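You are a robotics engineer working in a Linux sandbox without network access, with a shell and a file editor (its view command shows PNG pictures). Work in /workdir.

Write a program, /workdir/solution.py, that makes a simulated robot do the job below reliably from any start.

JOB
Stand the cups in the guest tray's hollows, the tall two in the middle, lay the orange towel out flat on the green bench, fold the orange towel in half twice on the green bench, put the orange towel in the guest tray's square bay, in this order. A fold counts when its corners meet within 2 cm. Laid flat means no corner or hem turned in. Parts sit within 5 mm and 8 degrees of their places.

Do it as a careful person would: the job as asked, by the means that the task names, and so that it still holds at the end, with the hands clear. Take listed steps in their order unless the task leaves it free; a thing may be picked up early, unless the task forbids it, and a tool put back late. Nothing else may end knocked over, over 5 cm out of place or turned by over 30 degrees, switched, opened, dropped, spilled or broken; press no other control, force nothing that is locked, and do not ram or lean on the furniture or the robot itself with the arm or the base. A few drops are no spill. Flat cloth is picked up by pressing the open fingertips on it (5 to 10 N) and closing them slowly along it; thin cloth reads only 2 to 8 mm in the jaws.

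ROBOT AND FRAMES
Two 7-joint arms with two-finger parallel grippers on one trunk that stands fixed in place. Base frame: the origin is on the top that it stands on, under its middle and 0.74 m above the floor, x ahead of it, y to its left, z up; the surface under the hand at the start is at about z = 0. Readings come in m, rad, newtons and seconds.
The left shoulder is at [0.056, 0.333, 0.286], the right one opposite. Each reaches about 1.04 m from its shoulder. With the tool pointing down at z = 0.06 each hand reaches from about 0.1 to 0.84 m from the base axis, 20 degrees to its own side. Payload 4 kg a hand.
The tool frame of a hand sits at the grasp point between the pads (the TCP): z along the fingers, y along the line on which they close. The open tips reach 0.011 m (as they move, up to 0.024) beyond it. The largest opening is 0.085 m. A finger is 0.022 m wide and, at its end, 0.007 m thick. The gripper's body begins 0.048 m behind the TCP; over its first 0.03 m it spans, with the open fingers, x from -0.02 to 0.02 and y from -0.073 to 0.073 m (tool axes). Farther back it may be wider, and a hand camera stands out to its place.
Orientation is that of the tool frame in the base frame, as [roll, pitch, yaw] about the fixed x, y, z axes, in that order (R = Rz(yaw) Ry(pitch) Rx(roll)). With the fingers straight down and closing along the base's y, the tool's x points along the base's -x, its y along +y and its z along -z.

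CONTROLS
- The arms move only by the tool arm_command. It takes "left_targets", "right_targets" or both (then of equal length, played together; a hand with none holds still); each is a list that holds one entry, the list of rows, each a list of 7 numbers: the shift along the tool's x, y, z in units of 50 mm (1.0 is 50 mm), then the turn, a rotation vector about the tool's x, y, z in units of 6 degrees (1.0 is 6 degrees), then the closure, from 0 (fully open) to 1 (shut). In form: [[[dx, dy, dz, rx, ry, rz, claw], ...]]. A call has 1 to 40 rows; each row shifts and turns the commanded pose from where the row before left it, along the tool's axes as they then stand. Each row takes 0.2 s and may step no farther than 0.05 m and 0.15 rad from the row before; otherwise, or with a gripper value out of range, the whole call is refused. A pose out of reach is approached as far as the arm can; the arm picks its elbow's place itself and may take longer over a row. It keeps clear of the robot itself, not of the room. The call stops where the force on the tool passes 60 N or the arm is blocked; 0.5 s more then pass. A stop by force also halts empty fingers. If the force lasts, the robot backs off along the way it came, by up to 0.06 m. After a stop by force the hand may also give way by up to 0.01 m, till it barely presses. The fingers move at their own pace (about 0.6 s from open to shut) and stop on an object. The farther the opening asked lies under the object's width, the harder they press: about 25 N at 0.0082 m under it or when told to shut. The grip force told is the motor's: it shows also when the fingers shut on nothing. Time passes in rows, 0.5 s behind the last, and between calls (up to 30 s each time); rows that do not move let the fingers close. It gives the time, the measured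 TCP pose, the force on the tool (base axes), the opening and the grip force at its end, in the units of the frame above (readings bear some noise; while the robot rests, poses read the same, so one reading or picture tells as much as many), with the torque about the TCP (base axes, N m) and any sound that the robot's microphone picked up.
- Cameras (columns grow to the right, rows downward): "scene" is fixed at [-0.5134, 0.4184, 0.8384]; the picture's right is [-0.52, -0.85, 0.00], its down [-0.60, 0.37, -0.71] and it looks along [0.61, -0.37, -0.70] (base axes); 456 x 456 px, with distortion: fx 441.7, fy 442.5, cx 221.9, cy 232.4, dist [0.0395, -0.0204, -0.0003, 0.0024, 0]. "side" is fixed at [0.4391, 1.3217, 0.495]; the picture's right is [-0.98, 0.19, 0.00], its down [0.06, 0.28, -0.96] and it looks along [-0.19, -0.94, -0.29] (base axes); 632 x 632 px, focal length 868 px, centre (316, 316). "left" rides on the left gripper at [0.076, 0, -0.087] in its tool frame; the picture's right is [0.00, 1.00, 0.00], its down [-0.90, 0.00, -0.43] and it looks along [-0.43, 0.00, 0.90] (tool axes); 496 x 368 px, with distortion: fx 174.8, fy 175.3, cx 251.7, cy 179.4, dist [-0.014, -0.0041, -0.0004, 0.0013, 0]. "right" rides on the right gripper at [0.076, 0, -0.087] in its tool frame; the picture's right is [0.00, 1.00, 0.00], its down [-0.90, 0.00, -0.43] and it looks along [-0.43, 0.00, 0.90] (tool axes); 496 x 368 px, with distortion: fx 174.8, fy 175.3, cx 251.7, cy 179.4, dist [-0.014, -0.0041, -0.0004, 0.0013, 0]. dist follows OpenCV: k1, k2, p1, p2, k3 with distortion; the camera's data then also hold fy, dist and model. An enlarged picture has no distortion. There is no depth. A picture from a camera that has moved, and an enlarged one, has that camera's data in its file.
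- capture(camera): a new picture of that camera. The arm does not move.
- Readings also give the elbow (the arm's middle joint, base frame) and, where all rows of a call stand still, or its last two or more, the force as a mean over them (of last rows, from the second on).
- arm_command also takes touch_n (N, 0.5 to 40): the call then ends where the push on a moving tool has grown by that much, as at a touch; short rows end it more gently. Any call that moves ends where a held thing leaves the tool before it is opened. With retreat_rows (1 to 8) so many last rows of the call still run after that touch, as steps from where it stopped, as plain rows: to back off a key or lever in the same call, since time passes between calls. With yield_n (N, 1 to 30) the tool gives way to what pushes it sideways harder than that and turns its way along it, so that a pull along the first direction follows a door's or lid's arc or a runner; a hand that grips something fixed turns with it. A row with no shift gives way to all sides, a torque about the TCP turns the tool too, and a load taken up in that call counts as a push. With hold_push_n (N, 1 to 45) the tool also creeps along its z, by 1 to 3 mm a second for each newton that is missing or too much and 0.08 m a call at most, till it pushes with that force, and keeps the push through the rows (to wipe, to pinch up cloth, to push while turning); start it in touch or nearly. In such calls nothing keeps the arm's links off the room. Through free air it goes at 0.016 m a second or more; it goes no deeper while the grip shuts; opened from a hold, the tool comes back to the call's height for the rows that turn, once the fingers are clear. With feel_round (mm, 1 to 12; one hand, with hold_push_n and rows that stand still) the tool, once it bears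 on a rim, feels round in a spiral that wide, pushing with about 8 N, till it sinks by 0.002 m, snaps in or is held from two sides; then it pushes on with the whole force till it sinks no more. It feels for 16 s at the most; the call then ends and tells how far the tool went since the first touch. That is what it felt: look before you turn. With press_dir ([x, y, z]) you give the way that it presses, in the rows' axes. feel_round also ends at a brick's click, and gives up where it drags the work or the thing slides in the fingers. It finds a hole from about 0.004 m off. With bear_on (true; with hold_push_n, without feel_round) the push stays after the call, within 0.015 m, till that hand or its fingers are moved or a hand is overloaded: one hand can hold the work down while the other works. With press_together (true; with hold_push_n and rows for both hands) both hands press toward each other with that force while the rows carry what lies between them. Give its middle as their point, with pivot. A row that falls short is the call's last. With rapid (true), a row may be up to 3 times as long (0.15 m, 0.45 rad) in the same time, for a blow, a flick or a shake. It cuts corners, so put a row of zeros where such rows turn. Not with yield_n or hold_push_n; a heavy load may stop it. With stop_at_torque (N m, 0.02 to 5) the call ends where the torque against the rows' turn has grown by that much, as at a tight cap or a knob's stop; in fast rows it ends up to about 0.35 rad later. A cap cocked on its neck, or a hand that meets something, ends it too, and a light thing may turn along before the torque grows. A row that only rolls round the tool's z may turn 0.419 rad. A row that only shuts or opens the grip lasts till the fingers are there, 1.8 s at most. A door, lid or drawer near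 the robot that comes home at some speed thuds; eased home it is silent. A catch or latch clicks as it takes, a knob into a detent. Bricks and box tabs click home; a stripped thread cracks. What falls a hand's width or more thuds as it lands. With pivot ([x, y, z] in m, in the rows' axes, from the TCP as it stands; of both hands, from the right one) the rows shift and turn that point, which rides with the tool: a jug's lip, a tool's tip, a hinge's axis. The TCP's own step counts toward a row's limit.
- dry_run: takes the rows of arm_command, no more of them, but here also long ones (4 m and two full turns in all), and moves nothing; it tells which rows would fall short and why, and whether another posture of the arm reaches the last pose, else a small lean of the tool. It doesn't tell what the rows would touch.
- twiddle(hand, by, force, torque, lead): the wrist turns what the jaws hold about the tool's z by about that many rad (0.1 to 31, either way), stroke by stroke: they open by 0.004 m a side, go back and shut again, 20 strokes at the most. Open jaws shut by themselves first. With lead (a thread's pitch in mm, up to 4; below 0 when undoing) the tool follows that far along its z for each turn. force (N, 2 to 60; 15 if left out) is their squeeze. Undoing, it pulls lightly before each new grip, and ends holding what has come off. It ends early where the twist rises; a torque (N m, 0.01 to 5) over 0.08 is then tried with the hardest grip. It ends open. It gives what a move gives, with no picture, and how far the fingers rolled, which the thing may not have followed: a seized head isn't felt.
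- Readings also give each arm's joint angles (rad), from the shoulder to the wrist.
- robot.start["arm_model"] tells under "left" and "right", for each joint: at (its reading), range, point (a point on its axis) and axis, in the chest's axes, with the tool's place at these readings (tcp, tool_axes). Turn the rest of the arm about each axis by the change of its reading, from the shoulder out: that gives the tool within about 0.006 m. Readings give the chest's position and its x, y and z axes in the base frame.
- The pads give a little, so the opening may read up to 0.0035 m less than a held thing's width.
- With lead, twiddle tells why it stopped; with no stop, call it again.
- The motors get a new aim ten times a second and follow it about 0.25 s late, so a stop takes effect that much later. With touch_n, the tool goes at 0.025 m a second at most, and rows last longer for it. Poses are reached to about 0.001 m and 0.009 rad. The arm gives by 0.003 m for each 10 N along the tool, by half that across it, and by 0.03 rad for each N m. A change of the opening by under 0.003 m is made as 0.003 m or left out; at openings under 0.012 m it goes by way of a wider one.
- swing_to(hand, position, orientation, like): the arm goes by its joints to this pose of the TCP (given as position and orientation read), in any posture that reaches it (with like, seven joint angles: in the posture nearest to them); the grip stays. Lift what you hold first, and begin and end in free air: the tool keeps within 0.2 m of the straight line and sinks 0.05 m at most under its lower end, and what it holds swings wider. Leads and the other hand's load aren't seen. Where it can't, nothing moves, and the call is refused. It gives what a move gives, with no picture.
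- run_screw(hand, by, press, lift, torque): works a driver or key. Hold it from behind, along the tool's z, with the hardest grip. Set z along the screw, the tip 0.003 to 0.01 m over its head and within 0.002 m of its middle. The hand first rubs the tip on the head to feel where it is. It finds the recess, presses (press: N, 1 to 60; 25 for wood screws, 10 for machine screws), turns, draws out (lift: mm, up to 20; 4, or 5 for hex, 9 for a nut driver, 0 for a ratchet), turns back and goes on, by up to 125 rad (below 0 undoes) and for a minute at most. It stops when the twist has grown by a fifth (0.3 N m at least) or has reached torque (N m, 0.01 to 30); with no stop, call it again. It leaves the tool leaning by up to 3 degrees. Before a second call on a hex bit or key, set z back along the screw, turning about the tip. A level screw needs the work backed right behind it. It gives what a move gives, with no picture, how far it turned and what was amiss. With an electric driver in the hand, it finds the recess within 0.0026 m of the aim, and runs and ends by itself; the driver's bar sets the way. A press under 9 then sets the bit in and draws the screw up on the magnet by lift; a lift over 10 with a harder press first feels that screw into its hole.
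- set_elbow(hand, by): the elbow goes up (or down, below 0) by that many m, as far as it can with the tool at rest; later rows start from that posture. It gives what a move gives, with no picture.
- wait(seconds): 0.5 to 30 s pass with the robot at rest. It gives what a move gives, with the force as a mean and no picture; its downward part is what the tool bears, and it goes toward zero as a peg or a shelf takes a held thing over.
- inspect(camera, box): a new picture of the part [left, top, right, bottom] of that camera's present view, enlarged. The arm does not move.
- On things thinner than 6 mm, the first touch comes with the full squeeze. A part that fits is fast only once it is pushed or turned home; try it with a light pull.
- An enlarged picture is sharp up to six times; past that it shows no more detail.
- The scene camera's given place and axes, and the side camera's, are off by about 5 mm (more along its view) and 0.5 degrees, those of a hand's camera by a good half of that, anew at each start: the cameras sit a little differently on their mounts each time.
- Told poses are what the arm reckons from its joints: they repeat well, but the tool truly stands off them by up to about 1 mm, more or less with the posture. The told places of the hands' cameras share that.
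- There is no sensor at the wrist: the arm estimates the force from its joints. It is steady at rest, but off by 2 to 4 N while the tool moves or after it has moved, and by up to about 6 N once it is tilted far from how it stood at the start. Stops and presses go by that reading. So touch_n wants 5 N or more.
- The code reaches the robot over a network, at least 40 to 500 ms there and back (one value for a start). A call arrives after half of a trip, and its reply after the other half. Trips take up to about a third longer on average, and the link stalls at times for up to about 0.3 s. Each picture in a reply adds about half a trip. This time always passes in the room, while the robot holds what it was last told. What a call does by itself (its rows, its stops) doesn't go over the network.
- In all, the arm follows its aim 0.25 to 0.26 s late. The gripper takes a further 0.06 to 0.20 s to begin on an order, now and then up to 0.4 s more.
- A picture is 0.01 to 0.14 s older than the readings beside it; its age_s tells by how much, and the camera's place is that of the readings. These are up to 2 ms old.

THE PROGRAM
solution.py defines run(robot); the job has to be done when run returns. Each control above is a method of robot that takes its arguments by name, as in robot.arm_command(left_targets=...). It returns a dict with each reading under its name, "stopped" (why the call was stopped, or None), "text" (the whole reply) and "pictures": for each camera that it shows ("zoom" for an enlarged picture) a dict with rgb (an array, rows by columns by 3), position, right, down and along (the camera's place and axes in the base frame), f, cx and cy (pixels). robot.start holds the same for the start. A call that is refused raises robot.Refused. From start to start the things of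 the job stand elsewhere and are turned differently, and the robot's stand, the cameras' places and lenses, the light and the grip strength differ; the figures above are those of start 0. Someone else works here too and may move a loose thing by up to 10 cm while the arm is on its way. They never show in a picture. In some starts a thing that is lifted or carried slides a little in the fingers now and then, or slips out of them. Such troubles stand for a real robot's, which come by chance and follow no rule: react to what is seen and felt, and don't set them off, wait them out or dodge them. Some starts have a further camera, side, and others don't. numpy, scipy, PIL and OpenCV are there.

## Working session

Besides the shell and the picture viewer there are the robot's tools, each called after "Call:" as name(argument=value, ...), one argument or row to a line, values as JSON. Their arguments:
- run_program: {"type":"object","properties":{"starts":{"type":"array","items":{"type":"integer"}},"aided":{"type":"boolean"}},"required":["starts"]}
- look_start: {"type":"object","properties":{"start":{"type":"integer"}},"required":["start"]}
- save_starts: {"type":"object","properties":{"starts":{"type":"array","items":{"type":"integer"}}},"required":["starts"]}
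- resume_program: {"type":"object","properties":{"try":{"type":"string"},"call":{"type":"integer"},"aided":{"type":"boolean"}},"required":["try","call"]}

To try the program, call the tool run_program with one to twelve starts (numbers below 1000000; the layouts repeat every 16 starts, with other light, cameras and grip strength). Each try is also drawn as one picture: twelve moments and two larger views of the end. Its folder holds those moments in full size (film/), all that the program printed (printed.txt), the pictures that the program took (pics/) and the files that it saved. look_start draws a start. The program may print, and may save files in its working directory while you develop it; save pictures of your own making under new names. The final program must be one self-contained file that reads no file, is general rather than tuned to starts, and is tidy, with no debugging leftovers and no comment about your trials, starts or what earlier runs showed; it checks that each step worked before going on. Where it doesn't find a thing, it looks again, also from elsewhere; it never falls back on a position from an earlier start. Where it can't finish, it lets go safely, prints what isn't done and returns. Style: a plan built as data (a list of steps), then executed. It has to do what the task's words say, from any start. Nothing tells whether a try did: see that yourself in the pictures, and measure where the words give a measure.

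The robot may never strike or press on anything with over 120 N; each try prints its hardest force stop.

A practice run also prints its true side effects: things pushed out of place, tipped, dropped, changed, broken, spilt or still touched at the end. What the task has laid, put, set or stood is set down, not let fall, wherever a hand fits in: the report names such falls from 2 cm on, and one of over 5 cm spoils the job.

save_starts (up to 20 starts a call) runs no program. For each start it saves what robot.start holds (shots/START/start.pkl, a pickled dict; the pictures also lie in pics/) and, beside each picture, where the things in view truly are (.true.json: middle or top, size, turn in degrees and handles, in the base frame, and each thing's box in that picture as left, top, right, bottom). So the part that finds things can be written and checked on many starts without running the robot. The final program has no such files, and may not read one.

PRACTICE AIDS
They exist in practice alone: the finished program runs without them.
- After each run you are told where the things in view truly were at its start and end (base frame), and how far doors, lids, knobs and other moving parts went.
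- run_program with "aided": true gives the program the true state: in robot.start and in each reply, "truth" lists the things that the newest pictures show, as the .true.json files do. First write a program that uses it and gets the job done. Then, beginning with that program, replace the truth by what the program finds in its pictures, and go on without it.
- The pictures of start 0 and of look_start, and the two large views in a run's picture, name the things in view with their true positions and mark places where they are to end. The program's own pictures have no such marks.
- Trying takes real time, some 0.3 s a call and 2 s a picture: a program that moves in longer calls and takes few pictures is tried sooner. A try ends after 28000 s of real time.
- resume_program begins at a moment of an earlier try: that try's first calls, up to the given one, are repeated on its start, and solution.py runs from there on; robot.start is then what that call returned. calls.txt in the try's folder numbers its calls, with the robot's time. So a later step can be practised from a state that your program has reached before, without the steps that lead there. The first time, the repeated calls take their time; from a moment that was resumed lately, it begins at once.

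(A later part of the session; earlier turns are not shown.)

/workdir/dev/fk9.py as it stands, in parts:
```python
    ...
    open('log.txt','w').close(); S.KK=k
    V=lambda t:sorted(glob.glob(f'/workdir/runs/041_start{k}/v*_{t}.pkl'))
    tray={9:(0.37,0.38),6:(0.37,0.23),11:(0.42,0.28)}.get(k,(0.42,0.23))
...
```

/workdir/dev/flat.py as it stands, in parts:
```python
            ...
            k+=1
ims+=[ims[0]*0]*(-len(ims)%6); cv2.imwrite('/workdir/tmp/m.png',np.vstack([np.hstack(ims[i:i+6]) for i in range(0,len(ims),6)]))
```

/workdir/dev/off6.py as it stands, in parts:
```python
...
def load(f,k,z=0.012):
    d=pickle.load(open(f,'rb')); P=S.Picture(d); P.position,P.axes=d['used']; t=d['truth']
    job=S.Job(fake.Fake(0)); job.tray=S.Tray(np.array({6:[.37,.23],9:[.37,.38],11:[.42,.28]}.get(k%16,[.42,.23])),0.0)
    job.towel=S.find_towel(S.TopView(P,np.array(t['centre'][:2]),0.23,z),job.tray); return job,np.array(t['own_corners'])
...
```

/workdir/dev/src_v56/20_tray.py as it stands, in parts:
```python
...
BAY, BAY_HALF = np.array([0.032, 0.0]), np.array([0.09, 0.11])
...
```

Call:
run_program(
  starts=[76,77,78,79,80,81,82,83,84,85,86,87],
  aided=true,
)

```text
start 76: the program ran to its end; ended at 535 s after 216 calls; force stops 0; side effects: none; picture: runs/063_start76/film.png
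truly, at the start (base frame, m): low tasting cup middle [0.135, 0.227, 0.014], turned -33.0 degrees; tall aroma cup middle [0.118, 0.045, 0.025], turned -142.0 degrees; tall aroma cup middle [0.281, 0.069, 0.025], turned -12.0 degrees; low tasting cup middle [0.179, 0.119, 0.014], turned -95.0 degrees; orange towel middle [0.443, -0.153, 0.02], its own corners [[0.441, -0.059, 0.002], [0.41, -0.131, 0.001], [0.374, -0.216, 0.001], [0.563, -0.137, 0.011]], 23% lying open; green bench top [0.345, -0.195, 0.0], turned -90.0 degrees; guest tray's square bay top [0.452, 0.23, 0.006], turned -90.0 degrees; guest tray middle [0.42, 0.23, 0.009], turned -90.0 degrees
truly, at the end (base frame, m): low tasting cup middle [0.135, 0.227, 0.014], turned -33.0 degrees; tall aroma cup middle [0.118, 0.045, 0.025], turned -142.0 degrees; tall aroma cup middle [0.28, 0.093, 0.025], turned -18.0 degrees; low tasting cup middle [0.179, 0.119, 0.014], turned -95.0 degrees; orange towel middle [0.452, 0.232, 0.011], its own corners [[0.516, 0.168, 0.016], [0.502, 0.173, 0.007], [0.526, 0.183, 0.007], [0.511, 0.151, 0.007]], 28% lying open; green bench top [0.345, -0.195, 0.0], turned -90.0 degrees; guest tray's square bay top [0.452, 0.231, 0.006], turned -90.0 degrees; folded teal t-shirt middle [0.33, -0.61, 0.031], turned -89.0 degrees; folded teal t-shirt middle [0.34, -0.606, 0.01], turned -91.0 degrees; guest tray middle [0.42, 0.231, 0.009], turned -90.0 degrees; teal t-shirt middle [0.629, -0.624, 0.032], its own corners (two of the hem, then the upper outer ends) [[0.611, -0.685, 0.007], [0.605, -0.625, 0.006], [0.609, -0.542, 0.006], [0.662, -0.693, 0.006]], the middle of its top edge [0.649, -0.57, 0.011], 22% lying open; bamboo basket middle [0.62, -0.63, 0.03], turned -90.0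 degrees
truly, parts that move: brown carton right top flap turns from 90 (shut) to 0 (open) degrees: -0 at the start, -0 to -0 on the way, -0 at the end; brown carton back top flap turns from 90 (shut) to 0 (open) degrees: 0 at the start, 0 to 0 on the way, 0 at the end; brown carton right wall turns from 90 (shut) to 0 (open) degrees: 2 at the start, 2 to 2 on the way, 2 at the end; brown carton back wall turns from 90 (shut) to 0 (open) degrees: 178 at the start, 178 to 178 on the way, 178 at the end; brown carton right bottom flap turns from 90 (shut) to 0 (open) degrees: -0 at the start, -0 to -0 on the way, -0 at the end
done

start 77: the program ran to its end; ended at 286 s after 114 calls; force stops 0; side effects: none; picture: runs/063_start77/film.png
truly, at the start (base frame, m): low tasting cup middle [0.24, 0.276, 0.014], turned 13.0 degrees; tall aroma cup middle [0.108, 0.136, 0.025], turned 127.0 degrees; tall aroma cup middle [0.174, 0.03, 0.025], turned 34.0 degrees; low tasting cup middle [0.16, 0.224, 0.014], turned 24.0 degrees; orange towel middle [0.418, -0.179, 0.018], its own corners [[0.454, -0.099, 0.002], [0.402, -0.154, 0.001], [0.318, -0.194, 0.003], [0.532, -0.206, 0.01]], 22% lying open; green bench top [0.345, -0.195, 0.0], turned -90.0 degrees; guest tray's square bay top [0.452, 0.23, 0.006], turned -90.0 degrees; guest tray middle [0.42, 0.23, 0.009], turned -90.0 degrees; red tape gun middle [0.254, 0.552, 0.029], turned 5.0 degrees
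truly, at the end (base frame, m): low tasting cup middle [0.24, 0.276, 0.014], turned 13.0 degrees; tall aroma cup middle [0.108, 0.136, 0.025], turned 127.0 degrees; tall aroma cup middle [0.174, 0.03, 0.025], turned 34.0 degrees; low tasting cup middle [0.16, 0.224, 0.014], turned 24.0 degrees; orange towel middle [0.453, 0.231, 0.012], its own corners [[0.52, 0.175, 0.018], [0.516, 0.165, 0.007], [0.521, 0.167, 0.008], [0.515, 0.163, 0.01]], 25% lying open; green bench top [0.345, -0.195, 0.0], turned -90.0 degrees; guest tray's square bay top [0.452, 0.23, 0.006], turned -90.0 degrees; folded teal t-shirt middle [0.33, -0.61, 0.031], turned -89.0 degrees; folded teal t-shirt middle [0.34, -0.606, 0.01], turned -91.0 degrees; guest tray middle [0.42, 0.23, 0.009], turned -90.0 degrees; teal t-shirt middle [0.629, -0.624, 0.032], its own corners (two of the hem, then the upper outer ends) [[0.611, -0.685, 0.007], [0.605, -0.625, 0.006], [0.609, -0.542, 0.006], [0.662, -0.693, 0.006]], the middle of its top edge [0.649, -0.57, 0.011], 22% lying open; bamboo basket middle [0.62, -0.63, 0.03], turned -90.0 degrees
done

start 78: the program ran to its end; ended at 358 s after 134 calls; force stops 0; side effects: none; picture: runs/063_start78/film.png
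truly, at the start (base frame, m): low tasting cup middle [0.164, 0.329, 0.014], turned 55.0 degrees; tall aroma cup middle [0.222, 0.184, 0.025], turned 141.0 degrees; tall aroma cup middle [0.168, 0.004, 0.025], turned -2.0 degrees; low tasting cup middle [0.08, 0.18, 0.014], turned -170.0 degrees; orange towel middle [0.441, -0.166, 0.018], its own corners [[0.443, -0.073, 0.003], [0.412, -0.14, 0.001], [0.367, -0.224, 0.004], [0.56, -0.156, 0.016]], 24% lying open; green bench top [0.345, -0.195, 0.0], turned -90.0 degrees; guest tray's square bay top [0.452, 0.23, 0.006], turned -90.0 degrees; guest tray middle [0.42, 0.23, 0.009], turned -90.0 degrees; red tape gun middle [0.254, 0.552, 0.029], turned 5.0 degrees; leaflet middle [0.604, 0.775, 0.133], turned -90.0 degrees
truly, at the end (base frame, m): low tasting cup middle [0.164, 0.329, 0.014], turned 55.0 degrees; tall aroma cup middle [0.222, 0.184, 0.025], turned 141.0 degrees; tall aroma cup middle [0.168, 0.004, 0.025], turned -2.0 degrees; low tasting cup middle [0.08, 0.18, 0.014], turned -170.0 degrees; orange towel middle [0.453, 0.227, 0.01], its own corners [[0.517, 0.173, 0.015], [0.519, 0.165, 0.007], [0.524, 0.166, 0.008], [0.518, 0.159, 0.011]], 27% lying open; green bench top [0.345, -0.195, 0.0], turned -90.0 degrees; guest tray's square bay top [0.452, 0.23, 0.006], turned -90.0 degrees; guest tray middle [0.42, 0.23, 0.009], turned -90.0 degrees; folded teal t-shirt middle [0.33, -0.61, 0.031], turned -89.0 degrees; folded teal t-shirt middle [0.34, -0.606, 0.01], turned -91.0 degrees; teal t-shirt middle [0.629, -0.624, 0.032], its own corners (two of the hem, then the upper outer ends) [[0.611, -0.685, 0.007], [0.605, -0.625, 0.006], [0.609, -0.542, 0.006], [0.662, -0.693, 0.006]], the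 middle of its top edge [0.649, -0.57, 0.011], 22% lying open; bamboo basket middle [0.62, -0.63, 0.03], turned -90.0 degrees
truly, parts that move: brown carton back top flap turns from 90 (shut) to 0 (open) degrees: 0 at the start, 0 to 0 on the way, 0 at the end; brown carton back wall turns from 90 (shut) to 0 (open) degrees: 178 at the start, 178 to 178 on the way, 178 at the end; brown carton back bottom flap turns from 90 (shut) to 0 (open) degrees: 0 at the start, 0 to 0 on the way, 0 at the end
done

start 79: the program ran to its end; ended at 327 s after 135 calls; force stops 0; side effects: none; picture: runs/063_start79/film.png
truly, at the start (base frame, m): low tasting cup middle [0.245, 0.298, 0.014], turned 175.0 degrees; tall aroma cup middle [0.085, 0.063, 0.025], turned -29.0 degrees; tall aroma cup middle [0.151, 0.117, 0.025], turned -134.0 degrees; low tasting cup middle [0.176, 0.314, 0.014], turned 89.0 degrees; orange towel middle [0.383, -0.254, 0.018], its own corners [[0.402, -0.169, 0.003], [0.361, -0.23, 0.001], [0.295, -0.314, 0.004], [0.503, -0.266, 0.013]], 23% lying open; green bench top [0.345, -0.195, 0.0], turned -90.0 degrees; guest tray's square bay top [0.452, 0.23, 0.006], turned -90.0 degrees; guest tray middle [0.42, 0.23, 0.009], turned -90.0 degrees; red tape gun middle [0.254, 0.552, 0.029], turned 5.0 degrees; leaflet middle [0.604, 0.775, 0.133], turned -90.0 degrees
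truly, at the end (base frame, m): low tasting cup middle [0.245, 0.298, 0.014], turned 175.0 degrees; tall aroma cup middle [0.085, 0.063, 0.025], turned -29.0 degrees; tall aroma cup middle [0.151, 0.117, 0.025], turned -134.0 degrees; low tasting cup middle [0.176, 0.314, 0.014], turned 89.0 degrees; orange towel middle [0.454, 0.229, 0.01], its own corners [[0.522, 0.17, 0.019], [0.516, 0.163, 0.007], [0.52, 0.165, 0.008], [0.518, 0.162, 0.015]], 26% lying open; green bench top [0.345, -0.195, 0.0], turned -90.0 degrees; guest tray's square bay top [0.452, 0.23, 0.006], turned -90.0 degrees; guest tray middle [0.42, 0.23, 0.009], turned -90.0 degrees; folded teal t-shirt middle [0.33, -0.61, 0.031], turned -89.0 degrees; folded teal t-shirt middle [0.34, -0.606, 0.01], turned -91.0 degrees; teal t-shirt middle [0.629, -0.624, 0.032], its own corners (two of the hem, then the upper outer ends) [[0.611, -0.685, 0.007], [0.605, -0.625, 0.006], [0.609, -0.542, 0.006], [0.662, -0.693, 0.006]], the middle of its top edge [0.649, -0.57, 0.011], 22% lying open; bamboo basket middle [0.62, -0.63, 0.03], turned -90.0 degrees
truly, parts that move: brown carton back top flap turns from 90 (shut) to 0 (open) degrees: 0 at the start, 0 to 0 on the way, 0 at the end; brown carton back wall turns from 90 (shut) to 0 (open) degrees: 178 at the start, 178 to 178 on the way, 178 at the end
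done

start 80: the program ran to its end; ended at 266 s after 109 calls; force stops 0; side effects: none; picture: runs/063_start80/film.png
truly, at the start (base frame, m): low tasting cup middle [0.213, 0.237, 0.014], turned -147.0 degrees; tall aroma cup middle [0.025, 0.18, 0.025], turned -79.0 degrees; tall aroma cup middle [0.1, 0.132, 0.025], turned 3.0 degrees; low tasting cup middle [0.183, 0.085, 0.014], turned -44.0 degrees; orange towel middle [0.408, -0.195, 0.019], its own corners [[0.423, -0.109, 0.002], [0.378, -0.175, 0.001], [0.329, -0.248, 0.001], [0.531, -0.184, 0.01]], 24% lying open; green bench top [0.345, -0.195, 0.0], turned -90.0 degrees; guest tray's square bay top [0.452, 0.23, 0.006], turned -90.0 degrees; guest tray middle [0.42, 0.23, 0.009], turned -90.0 degrees; red tape gun middle [0.253, 0.552, 0.029], turned 5.0 degrees; leaflet middle [0.603, 0.775, 0.133], turned -90.0 degrees
truly, at the end (base frame, m): low tasting cup middle [0.213, 0.237, 0.014], turned -147.0 degrees; tall aroma cup middle [0.025, 0.18, 0.025], turned -79.0 degrees; tall aroma cup middle [0.1, 0.132, 0.025], turned 3.0 degrees; low tasting cup middle [0.183, 0.085, 0.014], turned -44.0 degrees; orange towel middle [0.451, 0.23, 0.011], its own corners [[0.519, 0.179, 0.018], [0.518, 0.167, 0.007], [0.521, 0.171, 0.007], [0.514, 0.163, 0.02]], 25% lying open; green bench top [0.345, -0.195, 0.0], turned -90.0 degrees; guest tray's square bay top [0.452, 0.23, 0.006], turned -90.0 degrees; guest tray middle [0.42, 0.23, 0.009], turned -90.0 degrees; folded teal t-shirt middle [0.33, -0.61, 0.031], turned -89.0 degrees; folded teal t-shirt middle [0.34, -0.606, 0.01], turned -91.0 degrees; teal t-shirt middle [0.629, -0.624, 0.032], its own corners (two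 of the hem, then the upper outer ends) [[0.611, -0.685, 0.007], [0.606, -0.625, 0.006], [0.609, -0.542, 0.006], [0.662, -0.693, 0.006]], the middle of its top edge [0.649, -0.57, 0.011], 22% lying open; bamboo basket middle [0.62, -0.63, 0.03], turned -90.0 degrees
done

start 81: the program ran to its end; ended at 262 s after 116 calls; force stops 0; side effects: none; picture: runs/063_start81/film.png
truly, at the start (base frame, m): low tasting cup middle [0.133, 0.248, 0.014], turned -149.0 degrees; tall aroma cup middle [0.181, -0.034, 0.025], turned 55.0 degrees; tall aroma cup middle [0.242, 0.065, 0.025], turned -85.0 degrees; low tasting cup middle [0.092, 0.129, 0.014], turned 173.0 degrees; orange towel middle [0.336, -0.192, 0.019], its own corners [[0.345, -0.106, 0.002], [0.309, -0.172, 0.001], [0.254, -0.239, 0.002], [0.456, -0.179, 0.016]], 23% lying open; green bench top [0.345, -0.195, 0.0], turned -90.0 degrees; guest tray's square bay top [0.452, 0.23, 0.006], turned -90.0 degrees; guest tray middle [0.42, 0.23, 0.009], turned -90.0 degrees
truly, at the end (base frame, m): low tasting cup middle [0.133, 0.248, 0.014], turned -149.0 degrees; tall aroma cup middle [0.181, -0.034, 0.025], turned 55.0 degrees; tall aroma cup middle [0.241, 0.069, 0.025], turned -80.0 degrees; low tasting cup middle [0.092, 0.129, 0.014], turned 173.0 degrees; orange towel middle [0.45, 0.232, 0.011], its own corners [[0.51, 0.18, 0.018], [0.511, 0.163, 0.007], [0.521, 0.172, 0.007], [0.514, 0.165, 0.012]], 25% lying open; green bench top [0.345, -0.195, 0.0], turned -90.0 degrees; guest tray's square bay top [0.452, 0.23, 0.006], turned -90.0 degrees; folded teal t-shirt middle [0.33, -0.61, 0.031], turned -89.0 degrees; folded teal t-shirt middle [0.34, -0.606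, 0.01], turned -91.0 degrees; guest tray middle [0.42, 0.23, 0.009], turned -90.0 degrees; teal t-shirt middle [0.629, -0.624, 0.032], its own corners (two of the hem, then the upper outer ends) [[0.611, -0.685, 0.007], [0.605, -0.625, 0.006], [0.609, -0.542, 0.006], [0.662, -0.693, 0.006]], the middle of its top edge [0.649, -0.57, 0.011], 22% lying open; bamboo basket middle [0.62, -0.63, 0.03], turned -90.0 degrees
truly, parts that move: brown carton right top flap turns from 90 (shut) to 0 (open) degrees: -0 at the start, -0 to -0 on the way, -0 at the end; brown carton back top flap turns from 90 (shut) to 0 (open) degrees: 0 at the start, 0 to 0 on the way, 0 at the end; brown carton right wall turns from 90 (shut) to 0 (open) degrees: 2 at the start, 2 to 2 on the way, 2 at the end; brown carton back wall turns from 90 (shut) to 0 (open) degrees: 178 at the start, 178 to 178 on the way, 178 at the end; brown carton right bottom flap turns from 90 (shut) to 0 (open) degrees: -0 at the start, -0 to -0 on the way, -0 at the end; brown carton back bottom flap turns from 90 (shut) to 0 (open) degrees: 0 at the start, 0 to 0 on the way, 0 at the end
done

start 82: the program ran to its end; ended at 331 s after 127 calls; force stops 0; side effects: none; picture: runs/063_start82/film.png
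truly, at the start (base frame, m): low tasting cup middle [0.198, 0.125, 0.014], turned -149.0 degrees; tall aroma cup middle [0.091, 0.174, 0.025], turned 32.0 degrees; tall aroma cup middle [0.287, 0.072, 0.025], turned 93.0 degrees; low tasting cup middle [0.203, 0.282, 0.014], turned 76.0 degrees; orange towel middle [0.385, -0.156, 0.018], its own corners [[0.338, -0.055, 0.001], [0.353, -0.145, 0.001], [0.358, -0.294, 0.002], [0.469, -0.095, 0.021]], 23% lying open; green bench top [0.345, -0.195, 0.0], turned -90.0 degrees; guest tray's square bay top [0.452, 0.23, 0.006], turned -90.0 degrees; guest tray middle [0.42, 0.23, 0.009], turned -90.0 degrees; red tape gun middle [0.253, 0.552, 0.029], turned 5.0 degrees
truly, at the end (base frame, m): low tasting cup middle [0.198, 0.125, 0.014], turned -149.0 degrees; tall aroma cup middle [0.091, 0.174, 0.025], turned 32.0 degrees; tall aroma cup middle [0.29, 0.083, 0.025], turned 90.0 degrees; low tasting cup middle [0.203, 0.282, 0.014], turned 76.0 degrees; orange towel middle [0.423, -0.078, 0.004], its own corners [[0.486, -0.216, 0.005], [0.483, -0.205, 0.024], [0.484, 0.049, 0.019], [0.481, 0.048, 0.001]], 49% lying open; green bench top [0.345, -0.195, 0.0], turned -90.0 degrees; guest tray's square bay top [0.452, 0.23, 0.006], turned -90.0 degrees; folded teal t-shirt middle [0.33, -0.61, 0.031], turned -89.0 degrees; folded teal t-shirt middle [0.34, -0.606, 0.01], turned -91.0 degrees; teal t-shirt middle [0.629, -0.624, 0.032], its own corners (two of the hem, then the upper outer ends) [[0.611, -0.685, 0.007], [0.606, -0.625, 0.006], [0.609, -0.542, 0.006], [0.662, -0.693, 0.006]], the middle of its top edge [0.649, -0.57, 0.011], 22% lying open; bamboo basket middle [0.62, -0.63, 0.03], turned -90.0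 degrees
truly, parts that move: brown carton back top flap turns from 90 (shut) to 0 (open) degrees: 0 at the start, 0 to 0 on the way, 0 at the end; brown carton back wall turns from 90 (shut) to 0 (open) degrees: 178 at the start, 178 to 178 on the way, 178 at the end; brown carton right bottom flap turns from 90 (shut) to 0 (open) degrees: -0 at the start, -0 to -0 on the way, -0 at the end
not done: fold the towel in half again; bring the second fold's corners together; put the towel in the tray's bay; bring its corners together in the bay; slide the towel to the middle of the bay

start 83: the program ran to its end; ended at 344 s after 140 calls; force stops 0; side effects: none; picture: runs/063_start83/film.png
truly, at the start (base frame, m): low tasting cup middle [0.157, 0.306, 0.014], turned 104.0 degrees; tall aroma cup middle [0.23, 0.166, 0.025], turned 24.0 degrees; tall aroma cup middle [0.235, 0.059, 0.025], turned -28.0 degrees; low tasting cup middle [0.072, 0.091, 0.014], turned -93.0 degrees; orange towel middle [0.428, -0.257, 0.017], its own corners [[0.43, -0.169, 0.003], [0.402, -0.239, 0.001], [0.343, -0.33, 0.004], [0.536, -0.221, 0.013]], 25% lying open; green bench top [0.345, -0.195, 0.0], turned -90.0 degrees; guest tray's square bay top [0.452, 0.23, 0.006], turned -90.0 degrees; guest tray middle [0.42, 0.23, 0.009], turned -90.0 degrees; red tape gun middle [0.253, 0.552, 0.029], turned 5.0 degrees
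truly, at the end (base frame, m): low tasting cup middle [0.157, 0.306, 0.014], turned 104.0 degrees; tall aroma cup middle [0.23, 0.166, 0.025], turned 24.0 degrees; tall aroma cup middle [0.235, 0.06, 0.025], turned -24.0 degrees; low tasting cup middle [0.072, 0.091, 0.014], turned -93.0 degrees; orange towel middle [0.452, 0.23, 0.011], its own corners [[0.518, 0.175, 0.016], [0.515, 0.165, 0.007], [0.52, 0.165, 0.008], [0.516, 0.162, 0.012]], 25% lying open; green bench top [0.345, -0.195, 0.0], turned -90.0 degrees; guest tray's square bay top [0.452, 0.23, 0.006], turned -90.0 degrees; folded teal t-shirt middle [0.33, -0.61, 0.031], turned -89.0 degrees; folded teal t-shirt middle [0.34, -0.606, 0.01], turned -91.0 degrees; guest tray middle [0.42, 0.23, 0.009], turned -90.0 degrees; teal t-shirt middle [0.629, -0.624, 0.032], its own corners (two of the hem, then the upper outer ends) [[0.611, -0.685, 0.007], [0.606, -0.625, 0.006], [0.609, -0.542, 0.006], [0.662, -0.693, 0.006]], the middle of its top edge [0.649, -0.57, 0.011], 22% lying open; bamboo basket middle [0.62, -0.63, 0.03], turned -90.0 degrees
truly, parts that move: brown carton right top flap turns from 90 (shut) to 0 (open) degrees: -0 at the start, -0 to -0 on the way, -0 at the end; brown carton back top flap turns from 90 (shut) to 0 (open) degrees: 0 at the start, 0 to 0 on the way, 0 at the end; brown carton right wall turns from 90 (shut) to 0 (open) degrees: 2 at the start, 2 to 2 on the way, 2 at the end; brown carton back wall turns from 90 (shut) to 0 (open) degrees: 178 at the start, 178 to 178 on the way, 178 at the end; brown carton right bottom flap turns from 90 (shut) to 0 (open) degrees: -0 at the start, -0 to -0 on the way, -0 at the end
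done

start 84: the program ran to its end; ended at 402 s after 168 calls; force stops 0; side effects: none; picture: runs/063_start84/film.png
truly, at the start (base frame, m): low tasting cup middle [0.155, 0.342, 0.014], turned 88.0 degrees; tall aroma cup middle [0.181, 0.006, 0.025], turned 109.0 degrees; tall aroma cup middle [0.198, 0.269, 0.025], turned -162.0 degrees; low tasting cup middle [0.084, 0.056, 0.014], turned 172.0 degrees; orange towel middle [0.407, -0.25, 0.018], its own corners [[0.402, -0.143, 0.001], [0.374, -0.229, 0.001], [0.336, -0.345, 0.019], [0.503, -0.209, 0.019]], 24% lying open; green bench top [0.345, -0.195, 0.0], turned -90.0 degrees; guest tray's square bay top [0.452, 0.23, 0.006], turned -90.0 degrees; guest tray middle [0.42, 0.23, 0.009], turned -90.0 degrees; red tape gun middle [0.254, 0.552, 0.029], turned 5.0 degrees; leaflet middle [0.604, 0.775, 0.133], turned -90.0 degrees
truly, at the end (base frame, m): low tasting cup middle [0.155, 0.342, 0.014], turned 88.0 degrees; tall aroma cup middle [0.181, 0.006, 0.025], turned 109.0 degrees; tall aroma cup middle [0.198, 0.269, 0.025], turned -162.0 degrees; low tasting cup middle [0.084, 0.056, 0.014], turned 172.0 degrees; orange towel middle [0.452, 0.232, 0.011], its own corners [[0.503, 0.17, 0.02], [0.516, 0.162, 0.007], [0.518, 0.162, 0.008], [0.506, 0.164, 0.011]], 26% lying open; green bench top [0.345, -0.195, 0.0], turned -90.0 degrees; guest tray's square bay top [0.452, 0.23, 0.006], turned -90.0 degrees; folded teal t-shirt middle [0.33, -0.61, 0.031], turned -89.0 degrees; folded teal t-shirt middle [0.34, -0.606, 0.01], turned -91.0 degrees; guest tray middle [0.42, 0.23, 0.009], turned -90.0 degrees; teal t-shirt middle [0.629, -0.624, 0.032], its own corners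 (two of the hem, then the upper outer ends) [[0.611, -0.685, 0.007], [0.605, -0.625, 0.006], [0.609, -0.542, 0.006], [0.662, -0.693, 0.006]], the middle of its top edge [0.649, -0.57, 0.011], 22% lying open; bamboo basket middle [0.62, -0.63, 0.03], turned -90.0 degrees
truly, parts that move: brown carton back top flap turns from 90 (shut) to 0 (open) degrees: 0 at the start, 0 to 0 on the way, 0 at the end; brown carton back wall turns from 90 (shut) to 0 (open) degrees: 178 at the start, 178 to 178 on the way, 178 at the end
done

start 85: the program ran to its end; ended at 252 s after 98 calls; force stops 0; side effects: none; picture: runs/063_start85/film.png
truly, at the start (base frame, m): low tasting cup middle [0.167, 0.231, 0.014], turned -67.0 degrees; tall aroma cup middle [0.241, 0.295, 0.025], turned -156.0 degrees; tall aroma cup middle [0.087, 0.063, 0.025], turned 104.0 degrees; low tasting cup middle [0.18, 0.015, 0.014], turned -177.0 degrees; orange towel middle [0.436, -0.2, 0.017], its own corners [[0.408, -0.12, 0.002], [0.406, -0.193, 0.001], [0.377, -0.263, 0.002], [0.547, -0.145, 0.017]], 24% lying open; green bench top [0.345, -0.195, 0.0], turned -90.0 degrees; guest tray's square bay top [0.452, 0.23, 0.006], turned -90.0 degrees; guest tray middle [0.42, 0.23, 0.009], turned -90.0 degrees; red tape gun middle [0.253, 0.552, 0.029], turned 5.0 degrees
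truly, at the end (base frame, m): low tasting cup middle [0.167, 0.231, 0.014], turned -67.0 degrees; tall aroma cup middle [0.241, 0.295, 0.025], turned -156.0 degrees; tall aroma cup middle [0.087, 0.063, 0.025], turned 104.0 degrees; low tasting cup middle [0.18, 0.015, 0.014], turned -177.0 degrees; orange towel middle [0.421, -0.082, 0.004], its own corners [[0.485, 0.031, 0.014], [0.483, -0.213, 0.003], [0.484, -0.213, 0.004], [0.482, 0.041, 0.007]], 49% lying open; green bench top [0.345, -0.195, 0.0], turned -90.0 degrees; guest tray's square bay top [0.452, 0.23, 0.006], turned -90.0 degrees; folded teal t-shirt middle [0.33, -0.61, 0.031], turned -89.0 degrees; folded teal t-shirt middle [0.34, -0.606, 0.01], turned -91.0 degrees; teal t-shirt middle [0.629, -0.624, 0.032], its own corners (two of the hem, then the upper outer ends) [[0.611, -0.685, 0.007], [0.606, -0.625, 0.006], [0.609, -0.542, 0.006], [0.662, -0.693, 0.006]], the middle of its top edge [0.649, -0.57, 0.011], 22% lying open; bamboo basket middle [0.62, -0.63, 0.03], turned -90.0 degrees
truly, parts that move: brown carton right top flap turns from 90 (shut) to 0 (open) degrees: -0 at the start, -0 to -0 on the way, -0 at the end; brown carton back top flap turns from 90 (shut) to 0 (open) degrees: 0 at the start, 0 to 0 on the way, 0 at the end; brown carton right wall turns from 90 (shut) to 0 (open) degrees: 2 at the start, 2 to 2 on the way, 2 at the end; brown carton back wall turns from 90 (shut) to 0 (open) degrees: 178 at the start, 178 to 178 on the way, 178 at the end; brown carton right bottom flap turns from 90 (shut) to 0 (open) degrees: -0 at the start, -0 to -0 on the way, -0 at the end; brown carton back bottom flap turns from 90 (shut) to 0 (open) degrees: 0 at the start, 0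 to 0 on the way, 0 at the end
not done: fold the towel in half again; bring the second fold's corners together; put the towel in the tray's bay; bring its corners together in the bay; slide the towel to the middle of the bay

start 86: the program ran to its end; ended at 213 s after 85 calls; force stops 0; side effects: none; picture: runs/063_start86/film.png
truly, at the start (base frame, m): low tasting cup middle [0.107, -0.014, 0.014], turned 161.0 degrees; tall aroma cup middle [0.185, 0.227, 0.025], turned 178.0 degrees; tall aroma cup middle [0.198, 0.13, 0.025], turned 159.0 degrees; low tasting cup middle [0.073, 0.232, 0.014], turned -43.0 degrees; orange towel middle [0.369, -0.172, 0.018], its own corners [[0.338, -0.09, 0.007], [0.342, -0.167, 0.001], [0.315, -0.268, 0.002], [0.453, -0.103, 0.011]], 24% lying open; green bench top [0.295, -0.195, 0.0], turned -90.0 degrees; guest tray's square bay top [0.402, 0.23, 0.006], turned -90.0 degrees; guest tray middle [0.37, 0.23, 0.009], turned -90.0 degrees; red tape gun middle [0.203, 0.552, 0.029], turned 5.0 degrees
truly, at the end (base frame, m): low tasting cup middle [0.107, -0.014, 0.014], turned 161.0 degrees; tall aroma cup middle [0.185, 0.227, 0.025], turned 178.0 degrees; tall aroma cup middle [0.198, 0.13, 0.025], turned 159.0 degrees; low tasting cup middle [0.073, 0.232, 0.014], turned -43.0 degrees; orange towel middle [0.411, -0.189, 0.009], its own corners [[0.447, -0.258, 0.037], [0.461, -0.248, 0.001], [0.465, -0.248, 0.002], [0.457, -0.256, 0.026]], 24% lying open; green bench top [0.295, -0.195, 0.0], turned -90.0 degrees; guest tray's square bay top [0.402, 0.23, 0.006], turned -90.0 degrees; folded teal t-shirt middle [0.28, -0.61, 0.031], turned -89.0 degrees; folded teal t-shirt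 middle [0.29, -0.606, 0.01], turned -91.0 degrees; teal t-shirt middle [0.579, -0.624, 0.032], its own corners (two of the hem, then the upper outer ends) [[0.561, -0.685, 0.007], [0.556, -0.625, 0.006], [0.559, -0.542, 0.006], [0.612, -0.693, 0.006]], the middle of its top edge [0.599, -0.57, 0.011], 22% lying open; bamboo basket middle [0.57, -0.63, 0.03], turned -90.0 degrees
truly, parts that move: brown carton right top flap turns from 90 (shut) to 0 (open) degrees: -0 at the start, -0 to -0 on the way, -0 at the end; brown carton back top flap turns from 90 (shut) to 0 (open) degrees: 0 at the start, 0 to 0 on the way, 0 at the end; brown carton right wall turns from 90 (shut) to 0 (open) degrees: 2 at the start, 2 to 2 on the way, 2 at the end; brown carton back wall turns from 90 (shut) to 0 (open) degrees: 178 at the start, 178 to 178 on the way, 178 at the end
not done: fold the towel in half again; bring the second fold's corners together; put the towel in the tray's bay; bring its corners together in the bay; slide the towel to the middle of the bay

start 87: the program ran to its end; ended at 333 s after 153 calls; force stops 0; side effects: none; picture: runs/063_start87/film.png
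truly, at the start (base frame, m): low tasting cup middle [0.118, 0.148, 0.014], turned 64.0 degrees; tall aroma cup middle [0.139, 0.065, 0.025], turned -74.0 degrees; tall aroma cup middle [0.193, 0.358, 0.025], turned 88.0 degrees; low tasting cup middle [0.233, 0.195, 0.014], turned 130.0 degrees; orange towel middle [0.408, -0.29, 0.015], its own corners [[0.433, -0.204, 0.003], [0.386, -0.268, 0.001], [0.307, -0.343, 0.002], [0.514, -0.266, 0.001]], 25% lying open; green bench top [0.345, -0.195, 0.0], turned -90.0 degrees; guest tray's square bay top [0.452, 0.23, 0.006], turned -90.0 degrees; guest tray middle [0.42, 0.23, 0.009], turned -90.0 degrees; red tape gun middle [0.253, 0.552, 0.029], turned 5.0 degrees
truly, at the end (base frame, m): low tasting cup middle [0.118, 0.148, 0.014], turned 64.0 degrees; tall aroma cup middle [0.139, 0.065, 0.025], turned -74.0 degrees; tall aroma cup middle [0.193, 0.358, 0.025], turned 88.0 degrees; low tasting cup middle [0.233, 0.195, 0.014], turned 130.0 degrees; orange towel middle [0.454, 0.23, 0.011], its own corners [[0.517, 0.171, 0.022], [0.517, 0.161, 0.007], [0.52, 0.164, 0.01], [0.514, 0.167, 0.013]], 26% lying open; green bench top [0.345, -0.195, 0.0], turned -90.0 degrees; guest tray's square bay top [0.452, 0.23, 0.006], turned -90.0 degrees; guest tray middle [0.42, 0.23, 0.009], turned -90.0 degrees; folded teal t-shirt middle [0.33, -0.61, 0.031], turned -89.0 degrees; folded teal t-shirt middle [0.34, -0.606, 0.01], turned -91.0 degrees; teal t-shirt middle [0.629, -0.624, 0.032], its own corners (two of the hem, then the upper outer ends) [[0.611, -0.685, 0.007], [0.606, -0.625, 0.006], [0.609, -0.542, 0.006], [0.662, -0.693, 0.006]], the middle of its top edge [0.649, -0.57, 0.011], 22% lying open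; bamboo basket middle [0.62, -0.63, 0.03], turned -90.0 degrees
truly, parts that move: brown carton right top flap turns from 90 (shut) to 0 (open) degrees: -0 at the start, -0 to -0 on the way, -0 at the end; brown carton back top flap turns from 90 (shut) to 0 (open) degrees: 0 at the start, 0 to 0 on the way, 0 at the end; brown carton right wall turns from 90 (shut) to 0 (open) degrees: 2 at the start, 2 to 2 on the way, 2 at the end; brown carton back wall turns from 90 (shut) to 0 (open) degrees: 178 at the start, 178 to 178 on the way, 178 at the end; brown carton right bottom flap turns from 90 (shut) to 0 (open) degrees: -0 at the start, -0 to -0 on the way, -0 at the end; brown carton back bottom flap turns from 90 (shut) to 0 (open) degrees: 0 at the start, 0 to 0 on the way, 0 at the end
done
```

```bash
cd /workdir; cat > dev/s.sh <<'EOF'
#!/bin/bash
# s.sh RUN: short summary
cd /workdir; for d in $(ls -d runs/$1_start* | sort -t t -k3 -n); do echo "== ${d##*start} passes $(grep -c ^AREA $d/log.txt) f1 $(grep '^TIPS fold1' $d/log.txt | sed 's/.*true \([0-9]*\).*/\1/' | tr '\n' ' ') $(tail -1 $d/printed.txt | cut -c1-60)"; awk '/DONE bring the first/{f=1} /DONE lay/{f=0} f||/^(TROUB|RESTART|Trace)|Error/' $d/log.txt | grep -E "^(TIPS|VAR|RESTART|TROUBLE|HANGOUT|BAY|HELD|Trace)|Error" | sed 's/, /,/g; s/\(est [0-9inf]*\) .* true/\1 true/; s/^TIPS //' | awk '/^(HELD|VAR|BAY)/{printf "%s; ",$0; next} {print ""; printf "   %s  ",$0} END{print ""}' | cut -c1-250; done
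EOF
chmod +x dev/s.sh; dev/s.sh 063
```

```text
== 76 passes 3 f1 4 26 18 17  done

== 77 passes 3 f1 6 13  done
HELD [0.0029]; 
   fold2 4 est 15 true 15/10 [[12,6,1],[2,4,2],[10,0,2],[9,5,15]]  HELD [0.0032]; BAY [-4,1] [-5,3] -1; 
   bay 4 est 16 true 15/13 [[2,8,1],[4,3,2],[-1,9,4],[11,4,12]]  VAR slide; BAY [0,0] [-1,2] 0; 
== 78 passes 3 f1 6 7  done
HELD [0.0027]; 
   fold2 4 est 23 true 21/19 [[6,5,1],[6,-1,3],[-1,6,6],[0,17,13]]  VAR comb; 
   fold2 4 est 21 true 20/18 [[5,5,1],[5,-1,3],[-2,6,5],[0,16,12]]  VAR comb; 
   fold2 4 est 20 true 19/17 [[5,6,1],[5,0,3],[-2,7,5],[0,16,12]]  HELD [0.0031]; BAY [0,-2] [1,-3] 1; 
   bay 4 est 14 true 15/14 [[5,7,1],[6,2,2],[-1,8,5],[13,9,9]]  
== 79 passes 3 f1 4 8  done
HELD [0.0032]; 
   fold2 4 est 15 true 12/9 [[4,3,1],[3,0,2],[-2,1,9],[5,7,12]]  HELD [0.006]; BAY [3,-3] [2,-3] 9; 
   bay 4 est 20 true 20/18 [[0,12,1],[3,8,2],[-1,10,10],[16,4,10]]  VAR slide; BAY [2,0] [1,0] 1; 
   bay 4 est 21 true 20/17 [[0,10,1],[2,7,3],[-1,8,10],[16,4,12]]  VAR draw 0.017 0.016 0.022 -0.003; BAY [2,0] [1,-1] 1; 
   bay 4 est 15 true 15/9 [[-1,9,1],[1,5,2],[-2,7,9],[6,3,13]]  
== 80 passes 3 f1 5 5  done
HELD [0.0028]; 
   fold2 4 est 18 true 19/15 [[8,5,1],[13,0,1],[1,9,8],[4,13,13]]  HELD [0.0031]; BAY [-2,0] [-2,0] 1; 
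   bay 4 est 16 true 17/17 [[5,6,1],[9,3,1],[17,5,12],[1,10,14]]  
== 81 passes 3 f1 2 13  done
HELD [0.0028]; 
   fold2 4 est 15 true 15/11 [[6,3,1],[4,0,2],[-3,5,4],[8,9,13]]  HELD [0.0048]; BAY [0,2] [-3,3] 7; 
   bay 4 est 17 true 20/17 [[9,2,1],[-1,13,1],[2,10,5],[17,14,11]]  VAR slide; BAY [0,1] [-3,2] 0; 
== 82 passes 5 f1 29 9 22 9  not done: fold the towel in half again; bring the second fol

== 83 passes 3 f1 6 11 7 10  done

== 84 passes 3 f1 6 10  done
HELD [0.0033]; 
   fold2 4 est 18 true 17/13 [[4,0,1],[3,-1,2],[-4,6,4],[0,12,12]]  HELD [0.0036]; BAY [-7,4] [-6,6] -2; 
   bay 4 est 23 true 22/19 [[-1,4,1],[-1,2,3],[1,15,6],[8,18,15]]  VAR slide; BAY [-1,0] [0,3] 0; 
   bay 4 est 23 true 23/19 [[-1,3,1],[0,1,2],[1,14,6],[9,17,15]]  VAR comb; BAY [-2,1] [-1,3] 0; 
   bay 4 est 22 true 21/17 [[-1,4,1],[-1,2,2],[1,14,6],[8,17,14]]  VAR comb; BAY [-2,1] [-1,4] 1; 
   bay 4 est 21 true 22/18 [[-1,3,1],[-1,1,2],[1,14,5],[7,17,14]]  VAR comb; BAY [-4,1] [-3,4] 1; 
   bay 4 est 22 true 21/17 [[-1,4,1],[-1,2,2],[1,14,5],[7,17,15]]  VAR slide; BAY [-1,1] [0,2] 0; 
== 85 passes 4 f1 2 6  not done: fold the towel in half again; bring the second fol
HELD [0.0092]; HELD [0.008]; 
== 86 passes 3 f1 4 8  not done: fold the towel in half again; bring the second fol
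HELD [0.0029]; 
== 87 passes 3 f1 8 7  done
HELD [0.0032]; 
   fold2 4 est 2 true 17/6 [[3,4,1],[0,0,4],[-1,5,7],[5,4,18]]  VAR comb; 
   fold2 4 est 14 true 15/6 [[4,4,1],[0,0,4],[-1,5,6],[4,3,16]]  HELD [0.0035]; BAY [-8,5] [-5,6] -10; 
   bay 4 est 19 true 19/12 [[2,6,1],[5,3,5],[8,9,7],[14,5,15]]  VAR slide; BAY [0,0] [2,2] 2; 
   bay 4 est 20 true 19/13 [[2,5,1],[5,3,5],[8,8,7],[15,5,15]]  VAR draw 0.015 0.016 0.022 -0.003; BAY [1,-1] [3,0] -3; 
   bay 4 est 15 true 18/10 [[2,6,1],[5,3,4],[8,9,7],[12,6,16]]  
```

```bash
cd /workdir && sed -i 's#/DONE bring the first/{f=1}#/DONE fold the towel in half$/{f=1}#; s#grep -E "^(TIPS|VAR#grep -v "^TIPS fold1" | grep -E "^(TIPS|VAR#' dev/s.sh; dev/s.sh 063 | awk '/^== (76|82|83|85|86)/{f=1;print;next} /^==/{f=0} f'; for s in 76 82 83; do grep "^TIPS fold1" runs/063_start$s/log.txt; done; for s in 82 85 86; do echo; awk '/DONE lay/{f=1} f' runs/063_start$s/log.txt | grep -E "^(GAPS|SIZE|HELD|TOUCH|VAR)" | cut -c1-140; done; grep AREA runs/063_start{76,82,85}/log.txt
```

```text
== 76 passes 3 f1 4 26 18 17  done
VAR comb; HELD [0.0037]; 
   fold2 4 est 40 true 40/40 [[-3,16,1],[25,15,1],[32,-4,1],[12,15,13]]  VAR comb; 
   fold2 4 est 40 true 40/40 [[-3,16,1],[26,15,1],[33,-2,1],[12,15,11]]  VAR draw 0.015 0.008 0.014 -0.002; 
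   fold2 4 est 38 true 39/39 [[-1,14,1],[27,15,1],[34,-3,1],[11,13,10]]  HELD [0.0044]; BAY [7,-1] [5,2] 12; 
   bay 4 est 23 true 33/33 [[1,16,1],[30,2,1],[20,25,1],[20,12,12]]  VAR slide; BAY [1,0] [0,3] 1; 
   bay 4 est 33 true 33/33 [[1,15,1],[31,1,1],[21,24,1],[21,11,12]]  VAR draw 0.021 0.008 0.014 -0.002; BAY [4,-11] [4,-8] 1; 
   bay 4 est 35 true 34/34 [[-4,16,1],[26,0,1],[16,25,1],[13,9,10]]  VAR slide; BAY [0,0] [0,3] 1; 
   bay 4 est 34 true 34/34 [[-4,16,1],[27,0,1],[17,25,1],[15,9,10]]  VAR draw 0.018 0.008 0.014 -0.002; BAY [2,-8] [2,-5] 0; 
   bay 4 est 35 true 34/34 [[-6,16,1],[25,1,1],[16,25,1],[11,10,10]]  VAR slide; BAY [1,0] [1,2] 1; 
== 82 passes 5 f1 29 9 22 9  not done: fold the towel in half again; bring the second fol
VAR comb; HELD [0.01]; 
== 83 passes 3 f1 6 11 7 10  done
VAR comb; HELD [0.003]; 
   fold2 4 est 16 true 16/9 [[-1,1,1],[2,6,1],[-5,5,6],[2,9,14]]  HELD [0.0034]; BAY [-9,3] [-8,3] -4; 
   bay 4 est 15 true 15/14 [[2,6,1],[2,1,2],[-1,6,6],[13,4,11]]  VAR slide; BAY [-1,0] [1,0] -1; 
== 85 passes 4 f1 2 6  not done: fold the towel in half again; bring the second fol
HELD [0.0092]; HELD [0.008]; 
== 86 passes 3 f1 4 8  not done: fold the towel in half again; bring the second fol
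HELD [0.0029]; 
TIPS fold1 4 est 2 [[-1, 1, 2], [-1, 1, 4]] true 4/4 [[0, 4, 1], [-1, 0, 2]]
TIPS fold1 4 est 24 [[1, 11, 1], [1, 11, 2], [18, 8, 18]] true 26/13 [[1, 10, 1], [13, 14, 24]]
TIPS fold1 4 est 19 [[-2, 16, 2], [-2, 16, 2], [5, -2, 3]] true 18/18 [[5, -3, 1], [-2, 14, 1]]
TIPS fold1 4 est 2 [[3, 7, 1], [3, 7, 2]] true 17/3 [[2, 6, 1], [0, 4, 18]]
TIPS fold1 4 est 34 [[1, 7, 2], [1, 7, 6], [35, 4, 7]] true 29/18 [[1, 6, 5], [17, 14, 28]]
TIPS fold1 4 est 8 [[-1, 2, 2], [-1, 2, 11]] true 9/5 [[-1, 7, 1], [-1, 2, 9]]
TIPS fold1 4 est 32 [[1, 6, 2], [1, 6, 6], [33, 4, 6], [11, 8, 24]] true 22/11 [[1, 6, 5], [12, 9, 24]]
TIPS fold1 4 est 8 [[-1, 2, 2], [-1, 2, 10]] true 9/5 [[-2, 7, 1], [-1, 2, 9]]
TIPS fold1 4 est 0 [[-1, 5, 2], [-1, 5, 2]] true 6/6 [[2, 10, 1], [-2, 5, 2]]
TIPS fold1 4 est 2 [[0, 9, 0], [0, 9, 2]] true 11/8 [[1, 8, 1], [8, 5, 8]]
TIPS fold1 4 est 0 [[-2, 3, 2], [-2, 3, 3]] true 7/7 [[2, 9, 1], [-2, 3, 2]]
TIPS fold1 4 est 2 [[1, 7, 0], [1, 7, 2]] true 10/9 [[1, 6, 1], [9, 3, 7]]

HELD [0.0023, 0.0023]
GAPS 1 along [-220, -204, 58, 58] across [-485, -477, -489, -484] 0.5 0.028 z [5, 28, 9, 1]
SIZE [137, 275, 137, 278] [1, 3, 8, 2]
VAR comb
GAPS 1 along [-219, -208, 57, 58] across [-485, -482, -489, -484] 0.51 0.024 z [5, 24, 9, 1]
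SIZE [278, 138, 276, 135] [1, 6, 1, 0]
TOUCH 0.0008 -0.019 -0.0206 [-0.5, -1.6, 6.0]
HELD [0.01]
GAPS pinched along [-216, -205, 21, 26] across [-486, -483, -483, -479] 0.46 0.029 z [5, 24, 29, 4]
GAPS 1 along [-216, -205, 49, 48] across [-486, -483, -484, -481] 0.49 0.024 z [5, 24, 19, 1]
SIZE [139, 279, 139, 259] [5, 1, 7, 1]

HELD [0.002, 0.0024]
GAPS 1 along [59, -216, -215, 58] across [-484, -481, -482, -484] 0.51 0.013 z [1, 3, 4, 7]
SIZE [274, 137, 278, 138] [1, 6, 7, 1]
TOUCH 0.0017 0.019 0.0196 [-0.5, -2.8, 6.3]
HELD [0.0092]
GAPS pinched along [29, -213, -212, 14] across [-479, -483, -484, -463] 0.47 0.039 z [15, 3, 4, 39]
GAPS 1 along [45, -213, -212, 48] across [-484, -483, -484, -476] 0.5 0.026 z [7, 3, 4, 26]
SIZE [280, 138, 259, 139] [3, 4, 5, 3]
TOUCH 0.0017 0.019 0.0206 [-0.8, 0.5, 5.2]
HELD [0.008]
GAPS pinched along [17, -213, -213, 12] across [-476, -483, -484, -474] 0.45 0.033 z [17, 3, 4, 31]
GAPS 1 along [31, -213, -213, 41] across [-485, -483, -484, -482] 0.49 0.019 z [14, 3, 4, 7]
SIZE [284, 139, 249, 141] [4, 5, 2, 8]

HELD [0.0024, 0.0024]
GAPS 1 along [57, -217, -217, 55] across [-463, -461, -465, -460] 0.49 0.015 z [1, 2, 4, 8]
SIZE [134, 275, 136, 277] [1, 1, 4, 5]
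TOUCH 0.0014 0.019 0.0206 [-0.4, -1.3, 3.7]
HELD [0.0029]
GAPS pinched along [33, -213, -213, 18] across [-452, -462, -466, -461] 0.45 0.032 z [8, 2, 4, 31]
GAPS free along [-190, -214, -213, -201] across [-462, -462, -466, -466] 0.23 0.049 z [38, 1, 4, 29]
GAPS 2 along [-258, -248, -248, -256] across [-447, -461, -465, -457] 0.24 0.042 z [37, 1, 2, 26]
SIZE [106, 135, 149, 141] [0, 5, 7, 4]
runs/063_start76/log.txt:AREA 0.0168 [0.0184, 0.1662, 0.178, 0.1887] [0.0143, 0.024, 0.007, 0.0276] 0.23
runs/063_start76/log.txt:AREA 0.0559 [0.2673, 0.1891, 0.2477, 0.213] [0.0014, 0.0051, -0.0018, 0.0116] 0.72
runs/063_start76/log.txt:AREA 0.0748 [0.2664, 0.265, 0.2684, 0.2696] [0.0, 0.005, 0.0071, 0.0056] 0.99
runs/063_start82/log.txt:AREA 0.0163 [0.2242, 0.0475, 0.0823, 0.1719] [0.0778, 0.0255, 0.0285, 0.0384] 0.23
runs/063_start82/log.txt:AREA 0.048 [0.3357, 0.2553, 0.1804, 0.004] [0.3442, 0.3266, 0.0284, -0.0017] 0.63
runs/063_start82/log.txt:AREA 0.061 [0.243, 0.2677, 0.2095, 0.2647] [-0.0005, -0.0001, -0.0025, -0.0054] 0.79
runs/063_start82/log.txt:AREA 0.0622 [0.2703, 0.2321, 0.2578, 0.2146] [0.0015, 0.0059, 0.001, 0.019] 0.8
runs/063_start82/log.txt:AREA 0.0755 [0.2721, 0.2699, 0.2647, 0.2697] [-0.0006, 0.0051, 0.0142, -0.0018] 0.97
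runs/063_start85/log.txt:AREA 0.0175 [0.0488, 0.1527, 0.1782, 0.1632] [0.0207, 0.0414, -0.014, 0.0177] 0.24
runs/063_start85/log.txt:AREA 0.0198 [0.0578, 0.1845, 0.1931, 0.1625] [0.0484, 0.0375, -0.0139, 0.0096] 0.28
runs/063_start85/log.txt:AREA 0.0501 [0.1529, 0.226, 0.257, 0.2065] [-0.0008, 0.0421, 0.0194, 0.0329] 0.66
runs/063_start85/log.txt:AREA 0.074 [0.2619, 0.2675, 0.2698, 0.2683] [0.0017, 0.0173, 0.0024, 0.0012] 0.97
```

```bash
cd /workdir && cat > dev/vm.py <<'EOF'
"""vm.py n w files...: montage of raw pictures from v*.pkl / c*.pkl:k"""
import sys,pickle,glob,numpy as np,cv2
n,w=int(sys.argv[1]),int(sys.argv[2]); ims=[]
for a in sys.argv[3:]:
    g,_,k=a.partition(':')
    for f in sorted(glob.glob('/workdir/runs/'+g)):
        if f.endswith('png'): L=[cv2.imread(f)]
        else:
            d=pickle.load(open(f,'rb')); L=[np.asarray(v['rgb'])[...,::-1] for v in ([d['views'][int(i)] for i in k if int(i)<len(d['views'])] if 'views' in d else [d])]
        for im in L:
            s=w/max(im.shape[:2]); im=cv2.resize(np.ascontiguousarray(im),None,fx=s,fy=s,interpolation=cv2.INTER_AREA); c=np.zeros((w,w,3),np.uint8); c[:im.shape[0],:im.shape[1]]=im[:w,:w]
            cv2.putText(c,f.split('start')[-1][:-4],(3,14),0,0.5,(255,0,0),1); ims.append(c)
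ims+=[ims[0]*0]*(-len(ims)%n); cv2.imwrite('/workdir/tmp/m.png',np.vstack([np.hstack(ims[i:i+n]) for i in range(0,len(ims),n)]))
EOF
ls runs/063_start8[256] runs/063_start76| grep -E "^[vc].*pkl|:" | tr '\n' ' '; python3 dev/vm.py 5 380 '063_start82/v09_s.pkl' '063_start82/v*fold1.pkl' '063_start82/c11*:2' '063_start85/v07_s.pkl' '063_start85/v*fold1.pkl' '063_start86/v05_s.pkl' '063_start86/v*fold*.pkl' '063_start76/v05_s.pkl' '063_start76/v06*fold1.pkl' '063_start76/c08*:2'
```

```text
runs/063_start76: c07_fold1.pkl c08_fold1.pkl c10_fold1.pkl c11_fold1.pkl c13_fold2.pkl c15_fold2.pkl c17_fold2.pkl c19_bay.pkl c21_bay.pkl c23_bay.pkl c25_bay.pkl c27_bay.pkl v01_s.pkl v02_plan.pkl v03_s.pkl v04_plan.pkl v05_s.pkl v06_fold1.pkl v09_fold1.pkl v12_fold2.pkl v14_fold2.pkl v16_fold2.pkl v18_bay.pkl v20_bay.pkl v22_bay.pkl v24_bay.pkl v26_bay.pkl v28_bay.pkl runs/063_start82: c11_fold1.pkl c12_fold1.pkl c14_fold1.pkl c15_fold1.pkl v01_s.pkl v02_plan.pkl v03_s.pkl v04_plan.pkl v05_s.pkl v06_plan.pkl v07_s.pkl v08_plan.pkl v09_s.pkl v10_fold1.pkl v13_fold1.pkl v16_fold1.pkl runs/063_start85: c09_fold1.pkl c10_fold1.pkl v01_s.pkl v02_plan.pkl v03_s.pkl v04_plan.pkl v05_s.pkl v06_plan.pkl v07_s.pkl v08_fold1.pkl v11_fold1.pkl v12_fold1.pkl runs/063_start86: c07_fold1.pkl c08_fold1.pkl v01_s.pkl v02_plan.pkl v03_s.pkl v04_plan.pkl v05_s.pkl v06_fold1.pkl v09_fold2.pkl 
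```

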